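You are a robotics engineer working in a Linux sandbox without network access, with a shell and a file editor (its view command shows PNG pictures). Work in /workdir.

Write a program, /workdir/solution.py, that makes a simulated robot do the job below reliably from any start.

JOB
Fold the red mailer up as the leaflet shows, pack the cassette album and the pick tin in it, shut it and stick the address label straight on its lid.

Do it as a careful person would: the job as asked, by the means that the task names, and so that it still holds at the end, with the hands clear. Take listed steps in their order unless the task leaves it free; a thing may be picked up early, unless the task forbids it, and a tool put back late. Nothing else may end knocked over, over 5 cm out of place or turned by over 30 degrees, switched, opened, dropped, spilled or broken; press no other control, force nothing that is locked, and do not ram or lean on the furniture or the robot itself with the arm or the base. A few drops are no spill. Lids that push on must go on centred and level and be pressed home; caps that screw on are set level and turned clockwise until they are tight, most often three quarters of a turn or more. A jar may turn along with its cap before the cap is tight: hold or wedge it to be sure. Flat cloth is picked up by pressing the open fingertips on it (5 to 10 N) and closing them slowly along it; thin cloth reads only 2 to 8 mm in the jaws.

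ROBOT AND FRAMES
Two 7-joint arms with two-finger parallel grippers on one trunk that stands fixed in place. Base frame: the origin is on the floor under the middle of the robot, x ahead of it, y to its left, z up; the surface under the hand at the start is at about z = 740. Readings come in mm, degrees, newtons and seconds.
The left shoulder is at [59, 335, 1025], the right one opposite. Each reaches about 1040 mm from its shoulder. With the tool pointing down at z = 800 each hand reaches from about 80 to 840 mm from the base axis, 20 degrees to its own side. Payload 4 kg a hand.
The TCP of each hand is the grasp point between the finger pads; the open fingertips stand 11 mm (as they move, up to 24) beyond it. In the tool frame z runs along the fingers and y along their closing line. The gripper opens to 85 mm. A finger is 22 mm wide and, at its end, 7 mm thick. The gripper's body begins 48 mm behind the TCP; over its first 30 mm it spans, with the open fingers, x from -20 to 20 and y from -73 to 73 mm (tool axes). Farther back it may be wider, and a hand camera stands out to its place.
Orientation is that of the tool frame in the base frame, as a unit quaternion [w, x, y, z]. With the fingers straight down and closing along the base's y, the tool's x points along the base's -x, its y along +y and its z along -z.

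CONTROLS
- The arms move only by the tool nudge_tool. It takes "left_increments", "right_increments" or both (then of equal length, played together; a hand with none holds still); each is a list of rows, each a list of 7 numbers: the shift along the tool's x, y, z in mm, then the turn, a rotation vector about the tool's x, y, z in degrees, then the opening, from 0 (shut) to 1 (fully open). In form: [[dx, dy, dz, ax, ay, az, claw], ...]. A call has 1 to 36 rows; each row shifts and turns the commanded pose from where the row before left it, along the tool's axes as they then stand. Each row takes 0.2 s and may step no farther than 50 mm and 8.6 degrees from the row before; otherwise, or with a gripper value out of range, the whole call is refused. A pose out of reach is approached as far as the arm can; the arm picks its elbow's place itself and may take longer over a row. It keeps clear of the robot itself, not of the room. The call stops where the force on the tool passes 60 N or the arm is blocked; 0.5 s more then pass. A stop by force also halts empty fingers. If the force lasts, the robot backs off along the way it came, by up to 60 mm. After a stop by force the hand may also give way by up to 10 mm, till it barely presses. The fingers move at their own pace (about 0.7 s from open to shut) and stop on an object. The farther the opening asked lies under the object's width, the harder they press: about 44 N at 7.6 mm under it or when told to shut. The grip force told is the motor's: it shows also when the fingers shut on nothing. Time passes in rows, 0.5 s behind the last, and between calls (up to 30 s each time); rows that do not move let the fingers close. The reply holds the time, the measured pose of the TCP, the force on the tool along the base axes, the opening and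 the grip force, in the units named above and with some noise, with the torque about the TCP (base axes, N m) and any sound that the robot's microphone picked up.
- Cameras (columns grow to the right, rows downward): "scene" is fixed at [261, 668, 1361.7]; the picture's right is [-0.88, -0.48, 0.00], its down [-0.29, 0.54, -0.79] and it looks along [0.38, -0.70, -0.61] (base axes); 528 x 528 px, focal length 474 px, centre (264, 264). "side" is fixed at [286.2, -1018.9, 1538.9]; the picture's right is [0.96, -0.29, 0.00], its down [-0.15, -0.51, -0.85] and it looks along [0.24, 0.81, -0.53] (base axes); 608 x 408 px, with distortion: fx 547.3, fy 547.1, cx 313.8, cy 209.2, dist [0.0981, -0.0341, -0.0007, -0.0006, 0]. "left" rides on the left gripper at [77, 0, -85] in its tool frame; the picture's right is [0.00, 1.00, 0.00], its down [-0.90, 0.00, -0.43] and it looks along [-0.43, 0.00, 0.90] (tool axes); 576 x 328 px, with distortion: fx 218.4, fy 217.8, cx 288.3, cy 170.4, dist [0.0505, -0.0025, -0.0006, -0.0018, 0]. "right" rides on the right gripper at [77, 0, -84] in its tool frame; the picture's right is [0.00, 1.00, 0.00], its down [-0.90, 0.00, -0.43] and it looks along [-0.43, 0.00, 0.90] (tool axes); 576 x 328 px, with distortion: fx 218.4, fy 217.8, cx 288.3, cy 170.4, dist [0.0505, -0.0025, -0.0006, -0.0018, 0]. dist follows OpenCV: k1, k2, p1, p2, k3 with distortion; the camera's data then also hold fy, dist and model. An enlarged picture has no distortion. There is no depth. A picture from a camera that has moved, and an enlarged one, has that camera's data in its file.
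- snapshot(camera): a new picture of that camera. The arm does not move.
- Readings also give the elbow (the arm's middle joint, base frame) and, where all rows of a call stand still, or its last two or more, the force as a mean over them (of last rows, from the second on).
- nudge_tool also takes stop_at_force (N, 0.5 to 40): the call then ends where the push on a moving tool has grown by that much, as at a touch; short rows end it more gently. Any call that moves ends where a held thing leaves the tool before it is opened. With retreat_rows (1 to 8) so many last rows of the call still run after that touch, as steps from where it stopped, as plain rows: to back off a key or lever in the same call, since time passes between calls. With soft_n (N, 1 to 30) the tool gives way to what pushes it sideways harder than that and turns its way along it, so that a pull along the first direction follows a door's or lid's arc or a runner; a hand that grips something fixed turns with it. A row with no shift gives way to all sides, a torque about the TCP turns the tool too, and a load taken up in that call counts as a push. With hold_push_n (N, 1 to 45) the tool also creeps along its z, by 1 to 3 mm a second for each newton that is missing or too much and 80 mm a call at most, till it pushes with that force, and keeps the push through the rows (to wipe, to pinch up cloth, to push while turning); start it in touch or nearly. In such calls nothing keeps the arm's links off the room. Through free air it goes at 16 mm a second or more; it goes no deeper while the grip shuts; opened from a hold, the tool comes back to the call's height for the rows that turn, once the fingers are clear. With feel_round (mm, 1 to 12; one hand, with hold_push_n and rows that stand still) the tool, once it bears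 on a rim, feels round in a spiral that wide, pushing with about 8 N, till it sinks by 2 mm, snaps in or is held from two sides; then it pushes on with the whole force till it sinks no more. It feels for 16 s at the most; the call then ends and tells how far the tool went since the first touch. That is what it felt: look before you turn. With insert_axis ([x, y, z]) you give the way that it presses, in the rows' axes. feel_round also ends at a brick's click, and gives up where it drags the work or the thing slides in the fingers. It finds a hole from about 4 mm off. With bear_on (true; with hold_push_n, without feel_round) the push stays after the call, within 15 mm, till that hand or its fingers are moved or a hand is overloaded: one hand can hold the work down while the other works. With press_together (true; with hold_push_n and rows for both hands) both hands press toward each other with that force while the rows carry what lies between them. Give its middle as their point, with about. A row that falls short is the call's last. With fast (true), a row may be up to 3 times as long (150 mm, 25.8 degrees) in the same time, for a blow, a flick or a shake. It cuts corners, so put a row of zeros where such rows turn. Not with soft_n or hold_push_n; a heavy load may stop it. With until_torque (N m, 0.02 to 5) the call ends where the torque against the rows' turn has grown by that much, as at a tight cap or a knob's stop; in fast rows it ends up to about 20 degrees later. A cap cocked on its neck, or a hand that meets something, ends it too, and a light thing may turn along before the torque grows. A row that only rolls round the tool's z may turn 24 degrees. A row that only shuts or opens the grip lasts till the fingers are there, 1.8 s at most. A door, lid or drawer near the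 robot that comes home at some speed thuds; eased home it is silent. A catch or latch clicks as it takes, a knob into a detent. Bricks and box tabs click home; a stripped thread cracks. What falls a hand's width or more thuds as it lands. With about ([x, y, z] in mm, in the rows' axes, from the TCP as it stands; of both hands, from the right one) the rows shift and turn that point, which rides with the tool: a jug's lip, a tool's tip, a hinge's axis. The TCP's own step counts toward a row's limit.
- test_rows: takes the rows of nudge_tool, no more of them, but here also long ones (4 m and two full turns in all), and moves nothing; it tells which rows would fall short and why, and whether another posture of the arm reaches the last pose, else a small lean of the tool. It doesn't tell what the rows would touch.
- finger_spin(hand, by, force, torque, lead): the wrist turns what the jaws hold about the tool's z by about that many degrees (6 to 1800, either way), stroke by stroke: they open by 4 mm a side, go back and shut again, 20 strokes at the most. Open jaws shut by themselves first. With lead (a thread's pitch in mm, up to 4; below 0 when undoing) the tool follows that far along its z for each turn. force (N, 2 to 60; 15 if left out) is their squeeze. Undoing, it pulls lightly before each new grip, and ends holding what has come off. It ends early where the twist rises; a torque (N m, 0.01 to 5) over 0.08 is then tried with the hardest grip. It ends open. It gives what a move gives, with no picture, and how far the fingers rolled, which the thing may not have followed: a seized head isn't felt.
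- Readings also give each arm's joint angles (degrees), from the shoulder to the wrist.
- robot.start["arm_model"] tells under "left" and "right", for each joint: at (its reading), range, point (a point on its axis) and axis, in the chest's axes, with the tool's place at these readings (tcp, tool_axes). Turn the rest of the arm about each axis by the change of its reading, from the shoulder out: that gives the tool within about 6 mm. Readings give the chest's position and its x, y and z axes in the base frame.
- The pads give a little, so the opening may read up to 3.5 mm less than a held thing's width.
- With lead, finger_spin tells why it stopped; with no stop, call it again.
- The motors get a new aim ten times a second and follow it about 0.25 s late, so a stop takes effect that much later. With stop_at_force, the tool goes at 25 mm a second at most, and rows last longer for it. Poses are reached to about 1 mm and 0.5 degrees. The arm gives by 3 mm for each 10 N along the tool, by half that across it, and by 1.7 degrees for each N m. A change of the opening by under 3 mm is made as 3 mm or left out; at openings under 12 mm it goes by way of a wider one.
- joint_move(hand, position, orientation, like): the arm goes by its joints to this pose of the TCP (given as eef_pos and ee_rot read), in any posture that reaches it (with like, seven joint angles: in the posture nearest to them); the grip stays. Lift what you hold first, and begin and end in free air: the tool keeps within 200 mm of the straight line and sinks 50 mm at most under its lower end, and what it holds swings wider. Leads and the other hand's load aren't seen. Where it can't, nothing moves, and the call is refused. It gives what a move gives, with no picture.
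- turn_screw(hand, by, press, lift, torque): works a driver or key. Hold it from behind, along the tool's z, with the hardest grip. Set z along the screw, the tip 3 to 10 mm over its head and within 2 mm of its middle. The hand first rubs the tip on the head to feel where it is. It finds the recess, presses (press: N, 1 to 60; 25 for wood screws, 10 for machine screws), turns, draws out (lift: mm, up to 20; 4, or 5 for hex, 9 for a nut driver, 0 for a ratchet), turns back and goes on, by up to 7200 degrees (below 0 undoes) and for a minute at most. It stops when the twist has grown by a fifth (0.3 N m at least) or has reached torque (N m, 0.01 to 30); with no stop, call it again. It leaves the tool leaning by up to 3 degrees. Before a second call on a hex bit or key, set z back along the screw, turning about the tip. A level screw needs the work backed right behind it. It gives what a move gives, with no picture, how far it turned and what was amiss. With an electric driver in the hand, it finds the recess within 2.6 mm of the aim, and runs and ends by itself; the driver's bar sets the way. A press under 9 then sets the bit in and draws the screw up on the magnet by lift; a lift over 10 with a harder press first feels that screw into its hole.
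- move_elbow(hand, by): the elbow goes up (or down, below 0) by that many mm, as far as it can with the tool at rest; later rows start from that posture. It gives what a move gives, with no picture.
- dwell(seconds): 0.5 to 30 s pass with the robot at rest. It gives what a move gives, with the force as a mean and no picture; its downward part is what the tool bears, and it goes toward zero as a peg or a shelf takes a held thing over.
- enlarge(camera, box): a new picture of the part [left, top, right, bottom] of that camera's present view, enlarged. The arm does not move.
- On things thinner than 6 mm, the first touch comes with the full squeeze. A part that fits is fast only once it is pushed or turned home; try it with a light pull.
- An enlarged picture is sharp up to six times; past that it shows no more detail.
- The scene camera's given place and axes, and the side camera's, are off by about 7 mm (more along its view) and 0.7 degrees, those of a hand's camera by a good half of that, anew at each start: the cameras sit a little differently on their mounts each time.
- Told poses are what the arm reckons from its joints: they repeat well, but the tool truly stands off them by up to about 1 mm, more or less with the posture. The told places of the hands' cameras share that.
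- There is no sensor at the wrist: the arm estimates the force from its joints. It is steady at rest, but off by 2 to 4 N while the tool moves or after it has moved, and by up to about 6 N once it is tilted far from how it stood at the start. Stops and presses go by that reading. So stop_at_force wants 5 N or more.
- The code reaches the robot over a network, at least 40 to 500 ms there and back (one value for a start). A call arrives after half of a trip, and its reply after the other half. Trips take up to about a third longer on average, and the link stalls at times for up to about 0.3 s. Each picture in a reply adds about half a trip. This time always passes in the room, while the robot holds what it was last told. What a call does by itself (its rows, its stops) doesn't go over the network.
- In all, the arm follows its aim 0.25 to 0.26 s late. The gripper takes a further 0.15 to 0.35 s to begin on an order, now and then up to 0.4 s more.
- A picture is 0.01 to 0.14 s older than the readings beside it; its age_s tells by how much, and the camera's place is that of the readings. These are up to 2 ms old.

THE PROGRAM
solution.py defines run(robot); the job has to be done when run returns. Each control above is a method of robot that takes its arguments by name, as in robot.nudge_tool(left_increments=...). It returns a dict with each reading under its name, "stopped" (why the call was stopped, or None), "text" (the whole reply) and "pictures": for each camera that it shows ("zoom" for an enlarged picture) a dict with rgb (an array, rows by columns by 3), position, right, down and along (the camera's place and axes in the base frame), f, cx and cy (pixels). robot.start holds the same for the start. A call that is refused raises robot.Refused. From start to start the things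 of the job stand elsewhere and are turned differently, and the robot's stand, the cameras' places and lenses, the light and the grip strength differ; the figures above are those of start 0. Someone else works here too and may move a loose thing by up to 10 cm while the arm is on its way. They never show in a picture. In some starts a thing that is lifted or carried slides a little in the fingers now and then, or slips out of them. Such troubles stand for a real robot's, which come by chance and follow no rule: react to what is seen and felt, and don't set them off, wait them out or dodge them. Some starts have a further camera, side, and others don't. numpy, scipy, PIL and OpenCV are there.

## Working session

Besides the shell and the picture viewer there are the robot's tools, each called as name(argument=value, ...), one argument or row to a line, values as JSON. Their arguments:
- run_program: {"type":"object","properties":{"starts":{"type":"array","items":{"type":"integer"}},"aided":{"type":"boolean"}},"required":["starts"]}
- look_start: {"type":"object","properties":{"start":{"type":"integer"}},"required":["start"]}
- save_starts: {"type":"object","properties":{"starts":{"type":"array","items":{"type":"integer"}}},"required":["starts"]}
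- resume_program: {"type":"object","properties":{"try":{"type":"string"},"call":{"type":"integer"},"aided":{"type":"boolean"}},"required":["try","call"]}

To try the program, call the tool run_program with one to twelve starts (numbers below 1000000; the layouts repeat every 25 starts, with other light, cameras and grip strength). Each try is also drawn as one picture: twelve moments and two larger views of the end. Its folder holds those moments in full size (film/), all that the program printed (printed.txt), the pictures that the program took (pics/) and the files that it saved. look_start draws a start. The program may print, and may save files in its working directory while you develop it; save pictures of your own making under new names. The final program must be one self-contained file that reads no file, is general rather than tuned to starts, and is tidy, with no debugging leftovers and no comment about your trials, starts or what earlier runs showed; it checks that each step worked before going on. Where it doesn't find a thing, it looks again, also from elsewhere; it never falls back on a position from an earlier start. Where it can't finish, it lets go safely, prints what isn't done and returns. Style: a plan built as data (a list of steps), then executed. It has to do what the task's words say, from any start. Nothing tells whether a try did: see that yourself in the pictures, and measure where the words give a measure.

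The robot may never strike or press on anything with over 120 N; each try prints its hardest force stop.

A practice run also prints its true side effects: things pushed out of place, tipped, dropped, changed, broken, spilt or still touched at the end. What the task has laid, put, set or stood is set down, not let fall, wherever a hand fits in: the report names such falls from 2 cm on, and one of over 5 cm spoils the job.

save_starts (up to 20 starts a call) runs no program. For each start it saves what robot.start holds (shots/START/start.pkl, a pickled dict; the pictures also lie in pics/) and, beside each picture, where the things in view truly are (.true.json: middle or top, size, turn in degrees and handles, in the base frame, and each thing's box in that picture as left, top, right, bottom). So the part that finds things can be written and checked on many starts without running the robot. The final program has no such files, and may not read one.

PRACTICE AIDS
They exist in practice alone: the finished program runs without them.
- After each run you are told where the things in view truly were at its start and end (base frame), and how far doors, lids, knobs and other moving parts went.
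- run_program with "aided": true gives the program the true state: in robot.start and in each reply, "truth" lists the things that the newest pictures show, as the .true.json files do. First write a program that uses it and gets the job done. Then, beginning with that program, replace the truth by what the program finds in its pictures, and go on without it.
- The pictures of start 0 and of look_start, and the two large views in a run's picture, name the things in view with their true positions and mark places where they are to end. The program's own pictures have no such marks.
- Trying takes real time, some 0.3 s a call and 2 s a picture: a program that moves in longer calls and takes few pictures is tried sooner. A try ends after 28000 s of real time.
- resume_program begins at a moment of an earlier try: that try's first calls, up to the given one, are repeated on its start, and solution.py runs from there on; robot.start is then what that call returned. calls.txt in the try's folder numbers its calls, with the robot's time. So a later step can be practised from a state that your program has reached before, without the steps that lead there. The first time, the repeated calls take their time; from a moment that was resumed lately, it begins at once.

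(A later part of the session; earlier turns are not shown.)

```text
truly, parts that move: red mailer front wall turns from 90 (shut) to 0 (open) degrees: 0 at the start, 0 to 146.5 on the way, 86.8 at the end; red mailer right front ear turns from 90 (shut) to 0 (open) degrees: -0 at the start, -27.9 to 157 on the way, 89.4 at the end; red mailer left inner wall turns from 90 (shut) to 0 (open) degrees: 0 at the start, 0 to 109 on the way, 89.5 at the end; red mailer right outer wall turns from 90 (shut) to 0 (open) degrees: -0 at the start, -0 to 90.5 on the way, 89.4 at the end; red mailer left front ear turns from 90 (shut) to 0 (open) degrees: -0 at the start, -27.9 to 160.1 on the way, 89.4 at the end; red mailer left wall top turns from 90 (shut) to 0 (open) degrees: 0 at the start, 0 to 92.9 on the way, 89.7 at the end; red mailer right wall top turns from 90 (shut) to 0 (open) degrees: 0 at the start, 0 to 94.3 on the way, 89.5 at the end; red mailer right inner wall turns from 90 (shut) to 0 (open) degrees: 0 at the start, 0 to 109.7 on the way, 89.7 at the end
all done 1155s real 2522s

start 249: the program ran to its end; ended at 1138 s after 470 calls; force stops 0; side effects: none; picture: runs/098_start249/film.png
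truly, at the start (base frame, mm): red mailer middle [614.0, 78.0, 741.0], turned -111.0 degrees; cassette album middle [706.0, 371.0, 774.0], turned -108.0 degrees; red mailer inside top [617.0, 77.0, 743.0], turned -111.0 degrees; pick tin middle [634.0, 357.0, 750.0], turned -98.0 degrees; address label middle [763.0, -253.0, 816.0], turned -124.0 degrees; red mailer right front ear middle [502.0, 4.0, 741.0], turned to -0.0 degrees (shut 90.0, open 0.0); red mailer right inner wall middle [553.0, -82.0, 741.0], turned to 0.0 degrees (shut 90.0, open 0.0); red mailer right wall top middle [563.0, -56.0, 741.0], turned to 0.0 degrees (shut 90.0, open 0.0); red mailer left front ear middle [579.0, 207.0, 741.0], turned to -0.0 degrees (shut 90.0, open 0.0); red mailer right outer wall middle [573.0, -29.0, 741.0], turned to -0.0 degrees (shut 90.0, open 0.0); red mailer front wall middle [540.0, 106.0, 741.0], turned to 0.0 degrees (shut 90.0, open 0.0); red mailer right back ear middle [648.0, -51.0, 741.0], turned to 0.0 degrees (shut 90.0, open 0.0); red mailer left wall top middle [664.0, 212.0, 741.0], turned to 0.0 degrees (shut 90.0, open 0.0); red mailer left outer wall middle [654.0, 185.0, 741.0], turned to -0.0 degrees (shut 90.0, open 0.0); red mailer left inner wall middle [674.0, 238.0, 741.0], turned to 0.0 degrees (shut 90.0, open 0.0); red mailer back wall middle [688.0, 50.0, 741.0], turned to -0.0 degrees (shut 90.0, open 0.0)
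truly, at the end (base frame, mm): red mailer middle [555.0, -4.0, 741.0], turned -87.0 degrees; cassette album middle [551.0, -8.0, 751.0], turned -86.0 degrees; red mailer inside top [559.0, -4.0, 743.0], turned -87.0 degrees; pick tin middle [555.0, -19.0, 770.0], turned -86.0 degrees; address label middle [563.0, -5.0, 792.0], turned -88.0 degrees; red mailer right wall top middle [559.0, -89.0, 793.0], turned to 88.3 degrees (shut 90.0, open 0.0); red mailer left wall top middle [550.0, 81.0, 793.0], turned to 89.5 degrees (shut 90.0, open 0.0); red mailer right front ear middle [528.0, -91.0, 766.0], turned to 89.4 degrees (shut 90.0, open 0.0); red mailer left front ear middle [519.0, 79.0, 766.0], turned to 89.4 degrees (shut 90.0, open 0.0); red mailer right outer wall middle [559.0, -93.0, 767.0], turned to 89.4 degrees (shut 90.0, open 0.0); red mailer left outer wall middle [550.0, 84.0, 767.0], turned to 89.4 degrees (shut 90.0, open 0.0); red mailer right inner wall middle [559.0, -85.0, 768.0], turned to 90.9 degrees (shut 90.0, open 0.0); red mailer left inner wall middle [550.0, 77.0, 768.0], turned to 89.7 degrees (shut 90.0, open 0.0); red mailer right lid wing middle [565.0, -77.0, 772.0], turned to 103.3 degrees (shut 90.0, open 0.0); red mailer left lid wing middle [557.0, 69.0, 772.0], turned to 103.3 degrees (shut 90.0, open 0.0); red mailer left back ear middle [583.0, 83.0, 768.0], turned to 89.4 degrees (shut 90.0, open 0.0)
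truly, parts that move: red mailer right front ear turns from 90 (shut) to 0 (open) degrees: -0 at the start, -42.4 to 154.1 on the way, 89.4 at the end; red mailer right inner wall turns from 90 (shut) to 0 (open) degrees: 0 at the start, 0 to 109.1 on the way, 90.9 at the end; red mailer right wall top turns from 90 (shut) to 0 (open) degrees: 0 at the start, 0 to 93.7 on the way, 88.3 at the end; red mailer left front ear turns from 90 (shut) to 0 (open) degrees: -0 at the start, -42.4 to 161.4 on the way, 89.4 at the end; red mailer right outer wall turns from 90 (shut) to 0 (open) degrees: -0 at the start, -0 to 90.5 on the way, 89.4 at the end; red mailer front wall turns from 90 (shut) to 0 (open) degrees: 0 at the start, 0 to 150 on the way, 88.4 at the end; red mailer right back ear turns from 90 (shut) to 0 (open) degrees: 0 at the start, 0 to 168.4 on the way, 89.5 at the end; red mailer left wall top turns from 90 (shut) to 0 (open) degrees: 0 at the start, 0 to 92 on the way, 89.5 at the end
all done 1138s real 2602s

start 240: the program ran to its end; ended at 1200 s after 468 calls; force stops 0; side effects: none; picture: runs/098_start240/film.png
truly, at the start (base frame, mm): red mailer middle [606.0, 1.0, 741.0], turned -89.0 degrees; cassette album middle [866.0, 232.0, 774.0], turned -96.0 degrees; red mailer inside top [610.0, 1.0, 743.0], turned -89.0 degrees; pick tin middle [745.0, 328.0, 750.0], turned -109.0 degrees; address label middle [788.0, -257.0, 816.0], turned -63.0 degrees; red mailer left inner wall middle [602.0, 172.0, 741.0], turned to 0.0 degrees (shut 90.0, open 0.0); red mailer left wall top middle [603.0, 144.0, 741.0], turned to 0.0 degrees (shut 90.0, open 0.0); red mailer left front ear middle [525.0, 108.0, 741.0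], turned to -0.0 degrees (shut 90.0, open 0.0); red mailer left outer wall middle [603.0, 115.0, 741.0], turned to -0.0 degrees (shut 90.0, open 0.0); red mailer right front ear middle [531.0, -109.0, 741.0], turned to -0.0 degrees (shut 90.0, open 0.0); red mailer left back ear middle [682.0, 112.0, 741.0], turned to 0.0 degrees (shut 90.0, open 0.0); red mailer right wall top middle [610.0, -142.0, 741.0], turned to 0.0 degrees (shut 90.0, open 0.0); red mailer right inner wall middle [610.0, -170.0, 741.0], turned to 0.0 degrees (shut 90.0, open 0.0); red mailer right outer wall middle [609.0, -113.0, 741.0], turned to -0.0 degrees (shut 90.0, open 0.0); red mailer front wall middle [527.0, -1.0, 741.0], turned to -0.0 degrees (shut 90.0, open 0.0); red mailer left lid wing middle [762.0, 101.0, 741.0], turned to 0.0 degrees (shut 90.0, open 0.0)
truly, at the end (base frame, mm): red mailer middle [631.0, -19.0, 741.0], turned -89.0 degrees; cassette album middle [624.0, -22.0, 751.0], turned -89.0 degrees; red mailer inside top [635.0, -19.0, 743.0], turned -89.0 degrees; pick tin middle [628.0, -30.0, 770.0], turned -88.0 degrees; address label middle [636.0, -20.0, 792.0], turned -89.0 degrees; red mailer right wall top middle [633.0, -104.0, 793.0], turned to 87.5 degrees (shut 90.0, open 0.0); red mailer right front ear middle [601.0, -105.0, 767.0], turned to 89.4 degrees (shut 90.0, open 0.0); red mailer right outer wall middle [633.0, -107.0, 767.0], turned to 89.4 degrees (shut 90.0, open 0.0); red mailer left wall top middle [629.0, 66.0, 793.0], turned to 87.9 degrees (shut 90.0, open 0.0); red mailer right inner wall middle [633.0, -100.0, 768.0], turned to 91.7 degrees (shut 90.0, open 0.0); red mailer left front ear middle [597.0, 65.0, 767.0], turned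 to 89.4 degrees (shut 90.0, open 0.0); red mailer right lid wing middle [639.0, -91.0, 772.0], turned to 103.3 degrees (shut 90.0, open 0.0); red mailer left outer wall middle [628.0, 70.0, 767.0], turned to 89.4 degrees (shut 90.0, open 0.0); red mailer right back ear middle [666.0, -103.0, 768.0], turned to 89.4 degrees (shut 90.0, open 0.0); red mailer left inner wall middle [629.0, 63.0, 768.0], turned to 91.3 degrees (shut 90.0, open 0.0); red mailer left lid wing middle [635.0, 54.0, 772.0], turned to 103.3 degrees (shut 90.0, open 0.0)
truly, parts that move: red mailer left inner wall turns from 90 (shut) to 0 (open) degrees: 0 at the start, 0 to 109.8 on the way, 91.3 at the end; red mailer left wall top turns from 90 (shut) to 0 (open) degrees: 0 at the start, 0 to 91.7 on the way, 87.9 at the end; red mailer left front ear turns from 90 (shut) to 0 (open) degrees: -0 at the start, -27.1 to 162.7 on the way, 89.4 at the end; red mailer left outer wall turns from 90 (shut) to 0 (open) degrees: -0 at the start, -0 to 90.5 on the way, 89.4 at the end; red mailer right front ear turns from 90 (shut) to 0 (open) degrees: -0 at the start, -27.1 to 156.6 on the way, 89.4 at the end; red mailer left back ear turns from 90 (shut) to 0 (open) degrees: 0 at the start, -0.2 to 160.9 on the way, 89.4 at the end; red mailer right wall top turns from 90 (shut) to 0 (open) degrees: 0 at the start, 0 to 93.3 on the way, 87.5 at the end; red mailer right inner wall turns from 90 (shut) to 0 (open) degrees: 0 at the start, 0 to 109.8 on the way, 91.7 at the end
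all done 1200s real 2602s

start 253: the program ran to its end; ended at 1072 s after 445 calls; force stops 0; side effects: none; picture: runs/098_start253/film.png
truly, at the start (base frame, mm): red mailer middle [609.0, 116.0, 741.0], turned -94.0 degrees; cassette album middle [772.0, 279.0, 774.0], turned -93.0 degrees; red mailer inside top [613.0, 116.0, 743.0], turned -94.0 degrees; pick tin middle [660.0, 362.0, 750.0], turned -70.0 degrees; address label middle [655.0, -332.0, 816.0], turned -78.0 degrees; red mailer right inner wall middle [598.0, -54.0, 742.0], turned to 0.0 degrees (shut 90.0, open 0.0); red mailer right wall top middle [600.0, -26.0, 742.0], turned to 0.0 degrees (shut 90.0, open 0.0); red mailer right front ear middle [524.0, 14.0, 741.0], turned to 0.0 degrees (shut 90.0, open 0.0); red mailer right outer wall middle [602.0, 3.0, 741.0], turned to 0.0 degrees (shut 90.0, open 0.0); red mailer left front ear middle [539.0, 230.0, 742.0], turned to -0.0 degrees (shut 90.0, open 0.0); label feeder middle [707.0, -320.0, 777.0], turned -78.0 degrees; red mailer left wall top middle [619.0, 259.0, 742.0], turned to 0.0 degrees (shut 90.0, open 0.0); red mailer left inner wall middle [621.0, 287.0, 742.0], turned to 0.0 degrees (shut 90.0, open 0.0); red mailer left outer wall middle [617.0, 230.0, 742.0], turned to 0.0 degrees (shut 90.0, open 0.0); red mailer right back ear middle [680.0, 3.0, 741.0], turned to 0.0 degrees (shut 90.0, open 0.0); red mailer front wall middle [530.0, 122.0, 741.0], turned to -0.0 degrees (shut 90.0, open 0.0)
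truly, at the end (base frame, mm): red mailer middle [604.0, -23.0, 741.0], turned -90.0 degrees; cassette album middle [594.0, -24.0, 751.0], turned -89.0 degrees; red mailer inside top [608.0, -23.0, 743.0], turned -90.0 degrees; pick tin middle [599.0, -35.0, 770.0], turned -89.0 degrees; address label middle [609.0, -22.0, 792.0], turned -90.0 degrees; red mailer right wall top middle [604.0, -108.0, 793.0], turned to 87.6 degrees (shut 90.0, open 0.0); red mailer right front ear middle [571.0, -108.0, 768.0], turned to 89.4 degrees (shut 90.0, open 0.0); red mailer right outer wall middle [604.0, -111.0, 767.0], turned to 89.4 degrees (shut 90.0, open 0.0); red mailer right inner wall middle [604.0, -104.0, 768.0], turned to 91.6 degrees (shut 90.0, open 0.0); label feeder middle [707.0, -320.0, 777.0], turned -78.0 degrees; red mailer right lid wing middle [611.0, -96.0, 772.0], turned to 103.3 degrees (shut 90.0, open 0.0); red mailer left wall top middle [604.0, 62.0, 793.0], turned to 88.2 degrees (shut 90.0, open 0.0); red mailer left front ear middle [570.0, 62.0, 768.0], turned to 89.4 degrees (shut 90.0, open 0.0); red mailer right back ear middle [638.0, -108.0, 768.0], turned to 89.4 degrees (shut 90.0, open 0.0); red mailer left outer wall middle [603.0, 66.0, 767.0], turned to 89.4 degrees (shut 90.0, open 0.0); red mailer left inner wall middle [604.0, 59.0, 768.0], turned to 91.0 degrees (shut 90.0, open 0.0)
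truly, parts that move: red mailer right inner wall turns from 90 (shut) to 0 (open) degrees: 0 at the start, 0 to 109.5 on the way, 91.6 at the end; red mailer right wall top turns from 90 (shut) to 0 (open) degrees: 0 at the start, 0 to 93.3 on the way, 87.6 at the end; red mailer right front ear turns from 90 (shut) to 0 (open) degrees: 0 at the start, -24.9 to 156.2 on the way, 89.4 at the end; red mailer right outer wall turns from 90 (shut) to 0 (open) degrees: 0 at the start, 0 to 90.5 on the way, 89.4 at the end; red mailer left front ear turns from 90 (shut) to 0 (open) degrees: -0 at the start, -24.9 to 162.5 on the way, 89.4 at the end; red mailer left wall top turns from 90 (shut) to 0 (open) degrees: 0 at the start, 0 to 91.9 on the way, 88.2 at the end; red mailer left inner wall turns from 90 (shut) to 0 (open) degrees: 0 at the start, 0 to 109.7 on the way, 91 at the end; red mailer left outer wall turns from 90 (shut) to 0 (open) degrees: 0 at the start, 0 to 90.5 on the way, 89.4 at the end
all done 1072s real 2439s

start 226: the program ran to its end; ended at 1091 s after 464 calls; force stops 0; side effects: none; picture: runs/098_start226/film.png
truly, at the start (base frame, mm): red mailer middle [635.0, 69.0, 741.0], turned -92.0 degrees; cassette album middle [701.0, 368.0, 774.0], turned -107.0 degrees; red mailer inside top [639.0, 69.0, 743.0], turned -92.0 degrees; pick tin middle [584.0, 322.0, 750.0], turned -82.0 degrees; address label middle [583.0, -342.0, 816.0], turned -68.0 degrees; red mailer left inner wall middle [641.0, 240.0, 741.0], turned to 0.0 degrees (shut 90.0, open 0.0); red mailer left front ear middle [561.0, 180.0, 741.0], turned to -0.0 degrees (shut 90.0, open 0.0); red mailer left wall top middle [640.0, 212.0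, 741.0], turned to 0.0 degrees (shut 90.0, open 0.0); red mailer left outer wall middle [639.0, 183.0, 741.0], turned to -0.0 degrees (shut 90.0, open 0.0); red mailer right front ear middle [552.0, -36.0, 741.0], turned to -0.0 degrees (shut 90.0, open 0.0); red mailer left back ear middle [717.0, 174.0, 741.0], turned to 0.0 degrees (shut 90.0, open 0.0); red mailer right wall top middle [629.0, -74.0, 741.0], turned to 0.0 degrees (shut 90.0, open 0.0); red mailer right inner wall middle [628.0, -102.0, 741.0], turned to 0.0 degrees (shut 90.0, open 0.0); red mailer front wall middle [556.0, 72.0, 741.0], turned to 0.0 degrees (shut 90.0, open 0.0); red mailer right outer wall middle [630.0, -45.0, 741.0], turned to -0.0 degrees (shut 90.0, open 0.0); red mailer right back ear middle [709.0, -42.0, 741.0], turned to 0.0 degrees (shut 90.0, open 0.0)
truly, at the end (base frame, mm): red mailer middle [555.0, 5.0, 741.0], turned -86.0 degrees; cassette album middle [545.0, 0.0, 751.0], turned -86.0 degrees; pick tin middle [550.0, -10.0, 770.0], turned -85.0 degrees; address label middle [562.0, 4.0, 792.0], turned -86.0 degrees; label feeder middle [632.0, -323.0, 777.0], turned -68.0 degrees; red mailer left wall top middle [549.0, 90.0, 793.0], turned to 88.7 degrees (shut 90.0, open 0.0); red mailer right wall top middle [561.0, -80.0, 793.0], turned to 86.9 degrees (shut 90.0, open 0.0); red mailer left front ear middle [518.0, 87.0, 766.0], turned to 89.4 degrees (shut 90.0, open 0.0); red mailer left outer wall middle [549.0, 93.0, 767.0], turned to 89.4 degrees (shut 90.0, open 0.0); red mailer left inner wall middle [550.0, 86.0, 768.0], turned to 90.5 degrees (shut 90.0, open 0.0); red mailer left lid wing middle [556.0, 78.0, 772.0], turned to 103.3 degrees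 (shut 90.0, open 0.0); red mailer right outer wall middle [562.0, -84.0, 767.0], turned to 89.4 degrees (shut 90.0, open 0.0); red mailer left back ear middle [582.0, 92.0, 768.0], turned to 89.4 degrees (shut 90.0, open 0.0); red mailer right inner wall middle [561.0, -77.0, 768.0], turned to 92.3 degrees (shut 90.0, open 0.0); red mailer right lid wing middle [567.0, -67.0, 772.0], turned to 103.3 degrees (shut 90.0, open 0.0); red mailer right back ear middle [594.0, -78.0, 768.0], turned to 89.4 degrees (shut 90.0, open 0.0)
truly, parts that move: red mailer left inner wall turns from 90 (shut) to 0 (open) degrees: 0 at the start, 0 to 109.7 on the way, 90.5 at the end; red mailer left front ear turns from 90 (shut) to 0 (open) degrees: -0 at the start, -35.9 to 163.1 on the way, 89.4 at the end; red mailer left wall top turns from 90 (shut) to 0 (open) degrees: 0 at the start, 0 to 91 on the way, 88.7 at the end; red mailer left outer wall turns from 90 (shut) to 0 (open) degrees: -0 at the start, -0 to 90.5 on the way, 89.4 at the end; red mailer right front ear turns from 90 (shut) to 0 (open) degrees: -0 at the start, -35.9 to 154.5 on the way, 89.4 at the end; red mailer left back ear turns from 90 (shut) to 0 (open) degrees: 0 at the start, -0.6 to 161.5 on the way, 89.4 at the end; red mailer right wall top turns from 90 (shut) to 0 (open) degrees: 0 at the start, 0 to 92.9 on the way, 86.9 at the end; red mailer right inner wall turns from 90 (shut) to 0 (open) degrees: 0 at the start, 0 to 109.7 on the way, 92.3 at the end
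all done 1091s real 2443s

start 217: the program ran to its end; ended at 1383 s after 511 calls; force stops 0; side effects: none; picture: runs/098_start217/film.png
truly, at the start (base frame, mm): red mailer middle [595.0, -31.0, 741.0], turned -84.0 degrees; cassette album middle [859.0, 250.0, 774.0], turned -110.0 degrees; red mailer inside top [599.0, -31.0, 743.0], turned -84.0 degrees; pick tin middle [722.0, 334.0, 750.0], turned -92.0 degrees; address label middle [739.0, -320.0, 816.0], turned -54.0 degrees; red mailer right front ear middle [529.0, -147.0, 741.0], turned to -0.0 degrees (shut 90.0, open 0.0); red mailer right inner wall middle [613.0, -201.0, 741.0], turned to 0.0 degrees (shut 90.0, open 0.0); red mailer right wall top middle [610.0, -173.0, 741.0], turned to 0.0 degrees (shut 90.0, open 0.0); red mailer right outer wall middle [607.0, -144.0, 741.0], turned to -0.0 degrees (shut 90.0, open 0.0); red mailer front wall middle [516.0, -40.0, 741.0], turned to 0.0 degrees (shut 90.0, open 0.0); red mailer right back ear middle [684.0, -131.0, 741.0], turned to 0.0 degrees (shut 90.0, open 0.0); red mailer left inner wall middle [577.0, 139.0, 741.0], turned to 0.0 degrees (shut 90.0, open 0.0); red mailer left wall top middle [580.0, 111.0, 741.0], turned to 0.0 degrees (shut 90.0, open 0.0); red mailer left front ear middle [506.0, 68.0, 741.0], turned to -0.0 degrees (shut 90.0, open 0.0); label feeder middle [782.0, -289.0, 777.0], turned -54.0 degrees; red mailer back wall middle [674.0, -23.0, 741.0], turned to -0.0 degrees (shut 90.0, open 0.0)
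truly, at the end (base frame, mm): red mailer middle [631.0, -10.0, 741.0], turned -90.0 degrees; cassette album middle [622.0, -13.0, 751.0], turned -90.0 degrees; red mailer inside top [635.0, -10.0, 743.0], turned -90.0 degrees; pick tin middle [627.0, -21.0, 770.0], turned -90.0 degrees; address label middle [636.0, -12.0, 792.0], turned -90.0 degrees; red mailer right wall top middle [631.0, -95.0, 793.0], turned to 87.9 degrees (shut 90.0, open 0.0); red mailer right front ear middle [599.0, -95.0, 767.0], turned to 89.4 degrees (shut 90.0, open 0.0); red mailer left wall top middle [631.0, 76.0, 793.0], turned to 88.9 degrees (shut 90.0, open 0.0); red mailer left front ear middle [598.0, 75.0, 767.0], turned to 89.4 degrees (shut 90.0, open 0.0); red mailer right outer wall middle [631.0, -98.0, 767.0], turned to 89.4 degrees (shut 90.0, open 0.0); red mailer right inner wall middle [631.0, -91.0, 768.0], turned to 91.2 degrees (shut 90.0, open 0.0); red mailer right lid wing middle [638.0, -82.0, 772.0], turned to 103.2 degrees (shut 90.0, open 0.0); red mailer left outer wall middle [631.0, 79.0, 767.0], turned to 89.4 degrees (shut 90.0, open 0.0); red mailer left inner wall middle [631.0, 72.0, 768.0], turned to 90.3 degrees (shut 90.0, open 0.0); red mailer right back ear middle [664.0, -95.0, 768.0], turned to 89.4 degrees (shut 90.0, open 0.0); red mailer left lid wing middle [637.0, 63.0, 772.0], turned to 103.2 degrees (shut 90.0, open 0.0)
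truly, parts that move: red mailer right front ear turns from 90 (shut) to 0 (open) degrees: -0 at the start, -29.6 to 152.6 on the way, 89.4 at the end; red mailer right inner wall turns from 90 (shut) to 0 (open) degrees: 0 at the start, 0 to 108.8 on the way, 91.2 at the end; red mailer right wall top turns from 90 (shut) to 0 (open) degrees: 0 at the start, 0 to 93.6 on the way, 87.9 at the end; red mailer right outer wall turns from 90 (shut) to 0 (open) degrees: -0 at the start, -0 to 90.5 on the way, 89.4 at the end; red mailer front wall turns from 90 (shut) to 0 (open) degrees: 0 at the start, 0 to 147.1 on the way, 86.2 at the end; red mailer right back ear turns from 90 (shut) to 0 (open) degrees: 0 at the start, 0 to 164.6 on the way, 89.4 at the end; red mailer left inner wall turns from 90 (shut) to 0 (open) degrees: 0 at the start, 0 to 108 on the way, 90.3 at the end; red mailer left wall top turns from 90 (shut) to 0 (open) degrees: 0 at the start, 0 to 92.4 on the way, 88.9 at the end
all done 1383s real 2866s

start 222: the program ran to its end; ended at 1101 s after 468 calls; force stops 0; side effects: none; picture: runs/098_start222/film.png
truly, at the start (base frame, mm): red mailer middle [633.0, 2.0, 741.0], turned -85.0 degrees; cassette album middle [740.0, 218.0, 774.0], turned -69.0 degrees; red mailer inside top [637.0, 2.0, 743.0], turned -85.0 degrees; pick tin middle [746.0, 333.0, 750.0], turned -102.0 degrees; address label middle [728.0, -198.0, 816.0], turned -106.0 degrees; red mailer right front ear middle [565.0, -113.0, 741.0], turned to -0.0 degrees (shut 90.0, open 0.0); red mailer left front ear middle [546.0, 103.0, 741.0], turned to -0.0 degrees (shut 90.0, open 0.0); red mailer left inner wall middle [619.0, 172.0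, 741.0], turned to 0.0 degrees (shut 90.0, open 0.0); red mailer right inner wall middle [648.0, -169.0, 741.0], turned to 0.0 degrees (shut 90.0, open 0.0); red mailer right wall top middle [646.0, -141.0, 741.0], turned to 0.0 degrees (shut 90.0, open 0.0); red mailer left wall top middle [621.0, 144.0, 741.0], turned to 0.0 degrees (shut 90.0, open 0.0); red mailer right outer wall middle [643.0, -112.0, 741.0], turned to -0.0 degrees (shut 90.0, open 0.0); red mailer left outer wall middle [624.0, 115.0, 741.0], turned to -0.0 degrees (shut 90.0, open 0.0); red mailer front wall middle [555.0, -5.0, 741.0], turned to 0.0 degrees (shut 90.0, open 0.0); red mailer right back ear middle [721.0, -100.0, 741.0], turned to 0.0 degrees (shut 90.0, open 0.0); red mailer left back ear middle [702.0, 116.0, 741.0], turned to 0.0 degrees (shut 90.0, open 0.0)
truly, at the end (base frame, mm): red mailer middle [557.0, -10.0, 741.0], turned -87.0 degrees; cassette album middle [545.0, -13.0, 751.0], turned -87.0 degrees; red mailer inside top [561.0, -10.0, 743.0], turned -87.0 degrees; pick tin middle [550.0, -23.0, 770.0], turned -87.0 degrees; address label middle [564.0, -9.0, 792.0], turned -88.0 degrees; red mailer right wall top middle [562.0, -96.0, 793.0], turned to 87.8 degrees (shut 90.0, open 0.0); red mailer left wall top middle [553.0, 75.0, 793.0], turned to 88.8 degrees (shut 90.0, open 0.0); red mailer right front ear middle [530.0, -97.0, 767.0], turned to 89.4 degrees (shut 90.0, open 0.0); red mailer right outer wall middle [562.0, -99.0, 767.0], turned to 89.4 degrees (shut 90.0, open 0.0); red mailer right inner wall middle [562.0, -92.0, 768.0], turned to 91.4 degrees (shut 90.0, open 0.0); red mailer left front ear middle [521.0, 73.0, 767.0], turned to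 89.4 degrees (shut 90.0, open 0.0); red mailer right lid wing middle [568.0, -83.0, 772.0], turned to 103.3 degrees (shut 90.0, open 0.0); red mailer left outer wall middle [552.0, 78.0, 767.0], turned to 89.4 degrees (shut 90.0, open 0.0); red mailer left inner wall middle [553.0, 71.0, 768.0], turned to 90.4 degrees (shut 90.0, open 0.0); red mailer right back ear middle [595.0, -94.0, 768.0], turned to 89.4 degrees (shut 90.0, open 0.0); red mailer left lid wing middle [560.0, 63.0, 772.0], turned to 103.3 degrees (shut 90.0, open 0.0)
truly, parts that move: red mailer right front ear turns from 90 (shut) to 0 (open) degrees: -0 at the start, -27.9 to 156.1 on the way, 89.4 at the end; red mailer left front ear turns from 90 (shut) to 0 (open) degrees: -0 at the start, -27.9 to 162.2 on the way, 89.4 at the end; red mailer left inner wall turns from 90 (shut) to 0 (open) degrees: 0 at the start, 0 to 109.3 on the way, 90.4 at the end; red mailer right inner wall turns from 90 (shut) to 0 (open) degrees: 0 at the start, 0 to 109.3 on the way, 91.4 at the end; red mailer right wall top turns from 90 (shut) to 0 (open) degrees: 0 at the start, 0 to 93.4 on the way, 87.8 at the end; red mailer left wall top turns from 90 (shut) to 0 (open) degrees: 0 at the start, 0 to 92.1 on the way, 88.8 at the end; red mailer right outer wall turns from 90 (shut) to 0 (open) degrees: -0 at the start, -0 to 90.5 on the way, 89.4 at the end; red mailer left outer wall turns from 90 (shut) to 0 (open) degrees: -0 at the start, -0 to 90.5 on the way, 89.4 at the end
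all done 1101s real 2542s

start 214: the program ran to its end; ended at 1103 s after 453 calls; force stops 0; side effects: none; picture: runs/098_start214/film.png
truly, at the start (base frame, mm): red mailer middle [613.0, -23.0, 741.0], turned -115.0 degrees; cassette album middle [729.0, 235.0, 774.0], turned -83.0 degrees; red mailer inside top [616.0, -24.0, 743.0], turned -115.0 degrees; pick tin middle [545.0, 287.0, 750.0], turned -88.0 degrees; address label middle [788.0, -246.0, 816.0], turned -114.0 degrees; red mailer right wall top middle [553.0, -153.0, 741.0], turned to 0.0 degrees (shut 90.0, open 0.0); red mailer right outer wall middle [565.0, -126.0, 741.0], turned to -0.0 degrees (shut 90.0, open 0.0); red mailer right inner wall middle [542.0, -178.0, 741.0], turned to 0.0 degrees (shut 90.0, open 0.0); red mailer right front ear middle [497.0, -89.0, 741.0], turned to -0.0 degrees (shut 90.0, open 0.0); red mailer right back ear middle [639.0, -154.0, 741.0], turned to 0.0 degrees (shut 90.0, open 0.0); red mailer front wall middle [541.0, 10.0, 741.0], turned to 0.0 degrees (shut 90.0, open 0.0); red mailer back wall middle [685.0, -56.0, 741.0], turned to -0.0 degrees (shut 90.0, open 0.0); red mailer right lid wing middle [718.0, -175.0, 741.0], turned to 0.0 degrees (shut 90.0, open 0.0); red mailer lid middle [756.0, -88.0, 741.0], turned to -0.0 degrees (shut 90.0, open 0.0); red mailer left front ear middle [587.0, 108.0, 741.0], turned to -0.0 degrees (shut 90.0, open 0.0); red mailer left outer wall middle [660.0, 81.0, 741.0], turned to -0.0 degrees (shut 90.0, open 0.0)
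truly, at the end (base frame, mm): red mailer middle [563.0, -12.0, 741.0], turned -89.0 degrees; cassette album middle [556.0, -14.0, 751.0], turned -89.0 degrees; red mailer inside top [567.0, -12.0, 743.0], turned -89.0 degrees; pick tin middle [561.0, -23.0, 770.0], turned -89.0 degrees; address label middle [570.0, -12.0, 792.0], turned -90.0 degrees; red mailer right wall top middle [564.0, -97.0, 793.0], turned to 89.3 degrees (shut 90.0, open 0.0); red mailer right front ear middle [533.0, -97.0, 767.0], turned to 89.4 degrees (shut 90.0, open 0.0); red mailer left wall top middle [562.0, 73.0, 793.0], turned to 89.1 degrees (shut 90.0, open 0.0); red mailer right outer wall middle [564.0, -100.0, 767.0], turned to 89.4 degrees (shut 90.0, open 0.0); red mailer right inner wall middle [564.0, -93.0, 768.0], turned to 89.9 degrees (shut 90.0, open 0.0); red mailer left front ear middle [530.0, 73.0, 767.0], turned to 89.4 degrees (shut 90.0, open 0.0); red mailer right lid wing middle [570.0, -85.0, 772.0], turned to 103.3 degrees (shut 90.0, open 0.0); red mailer left outer wall middle [562.0, 77.0, 767.0], turned to 89.4 degrees (shut 90.0, open 0.0); red mailer right back ear middle [597.0, -97.0, 768.0], turned to 89.4 degrees (shut 90.0, open 0.0); red mailer left inner wall middle [562.0, 70.0, 768.0], turned to 90.1 degrees (shut 90.0, open 0.0); red mailer left lid wing middle [568.0, 61.0, 772.0], turned to 103.3 degrees (shut 90.0, open 0.0)
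truly, parts that move: red mailer right wall top turns from 90 (shut) to 0 (open) degrees: 0 at the start, 0 to 92.7 on the way, 89.3 at the end; red mailer right outer wall turns from 90 (shut) to 0 (open) degrees: -0 at the start, -0 to 90.5 on the way, 89.4 at the end; red mailer right inner wall turns from 90 (shut) to 0 (open) degrees: 0 at the start, 0 to 109.7 on the way, 89.9 at the end; red mailer right front ear turns from 90 (shut) to 0 (open) degrees: -0 at the start, -27.9 to 156.8 on the way, 89.4 at the end; red mailer right back ear turns from 90 (shut) to 0 (open) degrees: 0 at the start, 0 to 167.3 on the way, 89.4 at the end; red mailer front wall turns from 90 (shut) to 0 (open) degrees: 0 at the start, 0 to 146.7 on the way, 87.1 at the end; red mailer back wall turns from 90 (shut) to 0 (open) degrees: -0 at the start, -2.4 to 110.8 on the way, 84.9 at the end; red mailer right lid wing turns from 90 (shut) to 0 (open) degrees: 0 at the start, 0 to 172 on the way, 103.3 at the end
all done 1103s real 2528s

start 210: the program ran to its end; ended at 1174 s after 458 calls; force stops 0; side effects: none; picture: runs/098_start210/film.png
truly, at the start (base frame, mm): red mailer middle [604.0, 15.0, 741.0], turned -90.0 degrees; cassette album middle [835.0, 283.0, 774.0], turned -95.0 degrees; red mailer inside top [608.0, 15.0, 743.0], turned -90.0 degrees; pick tin middle [761.0, 259.0, 750.0], turned -67.0 degrees; address label middle [787.0, -325.0, 816.0], turned -90.0 degrees; red mailer left inner wall middle [604.0, 186.0, 741.0], turned to 0.0 degrees (shut 90.0, open 0.0); red mailer left wall top middle [604.0, 158.0, 741.0], turned to 0.0 degrees (shut 90.0, open 0.0); red mailer left front ear middle [526.0, 123.0, 741.0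], turned to -0.0 degrees (shut 90.0, open 0.0); red mailer left outer wall middle [604.0, 129.0, 741.0], turned to -0.0 degrees (shut 90.0, open 0.0); red mailer left back ear middle [682.0, 124.0, 741.0], turned to 0.0 degrees (shut 90.0, open 0.0); red mailer right front ear middle [526.0, -93.0, 741.0], turned to -0.0 degrees (shut 90.0, open 0.0); red mailer right inner wall middle [604.0, -156.0, 741.0], turned to 0.0 degrees (shut 90.0, open 0.0); red mailer right wall top middle [604.0, -128.0, 741.0], turned to 0.0 degrees (shut 90.0, open 0.0); red mailer left lid wing middle [763.0, 111.0, 741.0], turned to 0.0 degrees (shut 90.0, open 0.0); red mailer front wall middle [525.0, 15.0, 741.0], turned to 0.0 degrees (shut 90.0, open 0.0); red mailer right outer wall middle [604.0, -99.0, 741.0], turned to -0.0 degrees (shut 90.0, open 0.0)
truly, at the end (base frame, mm): red mailer middle [556.0, -15.0, 741.0], turned -88.0 degrees; cassette album middle [543.0, -15.0, 751.0], turned -88.0 degrees; red mailer inside top [560.0, -15.0, 743.0], turned -88.0 degrees; pick tin middle [552.0, -26.0, 770.0], turned -86.0 degrees; address label middle [562.0, -15.0, 792.0], turned -88.0 degrees; red mailer right wall top middle [560.0, -100.0, 793.0], turned to 87.9 degrees (shut 90.0, open 0.0); red mailer right front ear middle [527.0, -101.0, 768.0], turned to 89.4 degrees (shut 90.0, open 0.0); red mailer left wall top middle [553.0, 70.0, 793.0], turned to 88.1 degrees (shut 90.0, open 0.0); red mailer right outer wall middle [560.0, -103.0, 767.0], turned to 89.4 degrees (shut 90.0, open 0.0); red mailer right inner wall middle [559.0, -96.0, 768.0], turned to 91.3 degrees (shut 90.0, open 0.0); red mailer right lid wing middle [565.0, -87.0, 772.0], turned to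 103.3 degrees (shut 90.0, open 0.0); red mailer left front ear middle [520.0, 69.0, 768.0], turned to 89.4 degrees (shut 90.0, open 0.0); red mailer right back ear middle [593.0, -99.0, 768.0], turned to 89.4 degrees (shut 90.0, open 0.0); red mailer left outer wall middle [553.0, 74.0, 767.0], turned to 89.4 degrees (shut 90.0, open 0.0); red mailer left inner wall middle [553.0, 67.0, 768.0], turned to 91.1 degrees (shut 90.0, open 0.0); red mailer left lid wing middle [560.0, 58.0, 772.0], turned to 103.3 degrees (shut 90.0, open 0.0)
truly, parts that move: red mailer left inner wall turns from 90 (shut) to 0 (open) degrees: 0 at the start, 0 to 109.2 on the way, 91.1 at the end; red mailer left wall top turns from 90 (shut) to 0 (open) degrees: 0 at the start, 0 to 91.9 on the way, 88.1 at the end; red mailer left front ear turns from 90 (shut) to 0 (open) degrees: -0 at the start, -25.1 to 162.4 on the way, 89.4 at the end; red mailer left outer wall turns from 90 (shut) to 0 (open) degrees: -0 at the start, -0 to 90.5 on the way, 89.4 at the end; red mailer left back ear turns from 90 (shut) to 0 (open) degrees: 0 at the start, -0.3 to 158.8 on the way, 89.4 at the end; red mailer right front ear turns from 90 (shut) to 0 (open) degrees: -0 at the start, -25.1 to 155 on the way, 89.4 at the end; red mailer right inner wall turns from 90 (shut) to 0 (open) degrees: 0 at the start, 0 to 108.7 on the way, 91.3 at the end; red mailer right wall top turns from 90 (shut) to 0 (open) degrees: 0 at the start, 0 to 93.3 on the way, 87.9 at the end
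all done 1174s real 2589s

start 261: the program ran to its end; ended at 1156 s after 451 calls; force stops 0; side effects: none; picture: runs/098_start261/film.png
truly, at the start (base frame, mm): red mailer middle [592.0, -14.0, 741.0], turned -94.0 degrees; cassette album middle [822.0, 237.0, 774.0], turned -63.0 degrees; red mailer inside top [596.0, -14.0, 743.0], turned -94.0 degrees; pick tin middle [732.0, 229.0, 750.0], turned -69.0 degrees; address label middle [677.0, -316.0, 816.0], turned -70.0 degrees; red mailer left front ear middle [522.0, 100.0, 741.0], turned to -0.0 degrees (shut 90.0, open 0.0); red mailer left inner wall middle [605.0, 157.0, 741.0], turned to 0.0 degrees (shut 90.0, open 0.0); red mailer left wall top middle [603.0, 129.0, 741.0], turned to 0.0 degrees (shut 90.0, open 0.0); red mailer right inner wall middle [580.0, -184.0, 741.0], turned to 0.0 degrees (shut 90.0, open 0.0); red mailer left outer wall middle [601.0, 100.0, 741.0], turned to -0.0 degrees (shut 90.0, open 0.0); red mailer right front ear middle [507.0, -116.0, 741.0], turned to -0.0 degrees (shut 90.0, open 0.0); red mailer right wall top middle [582.0, -156.0, 741.0], turned to 0.0 degrees (shut 90.0, open 0.0); red mailer right outer wall middle [584.0, -127.0, 741.0], turned to -0.0 degrees (shut 90.0, open 0.0); red mailer left back ear middle [678.0, 89.0, 741.0], turned to 0.0 degrees (shut 90.0, open 0.0); red mailer front wall middle [513.0, -8.0, 741.0], turned to 0.0 degrees (shut 90.0, open 0.0); red mailer right back ear middle [663.0, -127.0, 741.0], turned to 0.0 degrees (shut 90.0, open 0.0)
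truly, at the end (base frame, mm): red mailer middle [558.0, -13.0, 741.0], turned -87.0 degrees; cassette album middle [545.0, -14.0, 751.0], turned -87.0 degrees; red mailer inside top [562.0, -13.0, 743.0], turned -87.0 degrees; pick tin middle [552.0, -24.0, 770.0], turned -87.0 degrees; address label middle [564.0, -14.0, 792.0], turned -88.0 degrees; red mailer right wall top middle [562.0, -98.0, 793.0], turned to 86.8 degrees (shut 90.0, open 0.0); red mailer right front ear middle [530.0, -100.0, 767.0], turned to 89.4 degrees (shut 90.0, open 0.0); red mailer left wall top middle [554.0, 72.0, 793.0], turned to 88.5 degrees (shut 90.0, open 0.0); red mailer right outer wall middle [562.0, -101.0, 767.0], turned to 89.4 degrees (shut 90.0, open 0.0); red mailer right inner wall middle [562.0, -94.0, 768.0], turned to 92.4 degrees (shut 90.0, open 0.0); red mailer left front ear middle [522.0, 70.0, 767.0], turned to 89.4 degrees (shut 90.0, open 0.0); red mailer right lid wing middle [568.0, -85.0, 772.0], turned to 103.3 degrees (shut 90.0, open 0.0); red mailer left outer wall middle [553.0, 75.0, 767.0], turned to 89.4 degrees (shut 90.0, open 0.0); red mailer right back ear middle [595.0, -96.0, 768.0], turned to 89.5 degrees (shut 90.0, open 0.0); red mailer left inner wall middle [554.0, 68.0, 768.0], turned to 90.7 degrees (shut 90.0, open 0.0); red mailer left lid wing middle [561.0, 60.0, 772.0], turned to 103.3 degrees (shut 90.0, open 0.0)
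truly, parts that move: red mailer left front ear turns from 90 (shut) to 0 (open) degrees: -0 at the start, -28.5 to 161.3 on the way, 89.4 at the end; red mailer left inner wall turns from 90 (shut) to 0 (open) degrees: 0 at the start, 0 to 109 on the way, 90.7 at the end; red mailer left wall top turns from 90 (shut) to 0 (open) degrees: 0 at the start, 0 to 90.9 on the way, 88.5 at the end; red mailer right inner wall turns from 90 (shut) to 0 (open) degrees: 0 at the start, 0 to 109.1 on the way, 92.4 at the end; red mailer left outer wall turns from 90 (shut) to 0 (open) degrees: -0 at the start, -0 to 90.5 on the way, 89.4 at the end; red mailer right front ear turns from 90 (shut) to 0 (open) degrees: -0 at the start, -28.5 to 155.8 on the way, 89.4 at the end; red mailer right wall top turns from 90 (shut) to 0 (open) degrees: 0 at the start, 0 to 92.6 on the way, 86.8 at the end; red mailer right outer wall turns from 90 (shut) to 0 (open) degrees: -0 at the start, -0 to 90.6 on the way, 89.4 at the end
all done 1156s real 2592s
```

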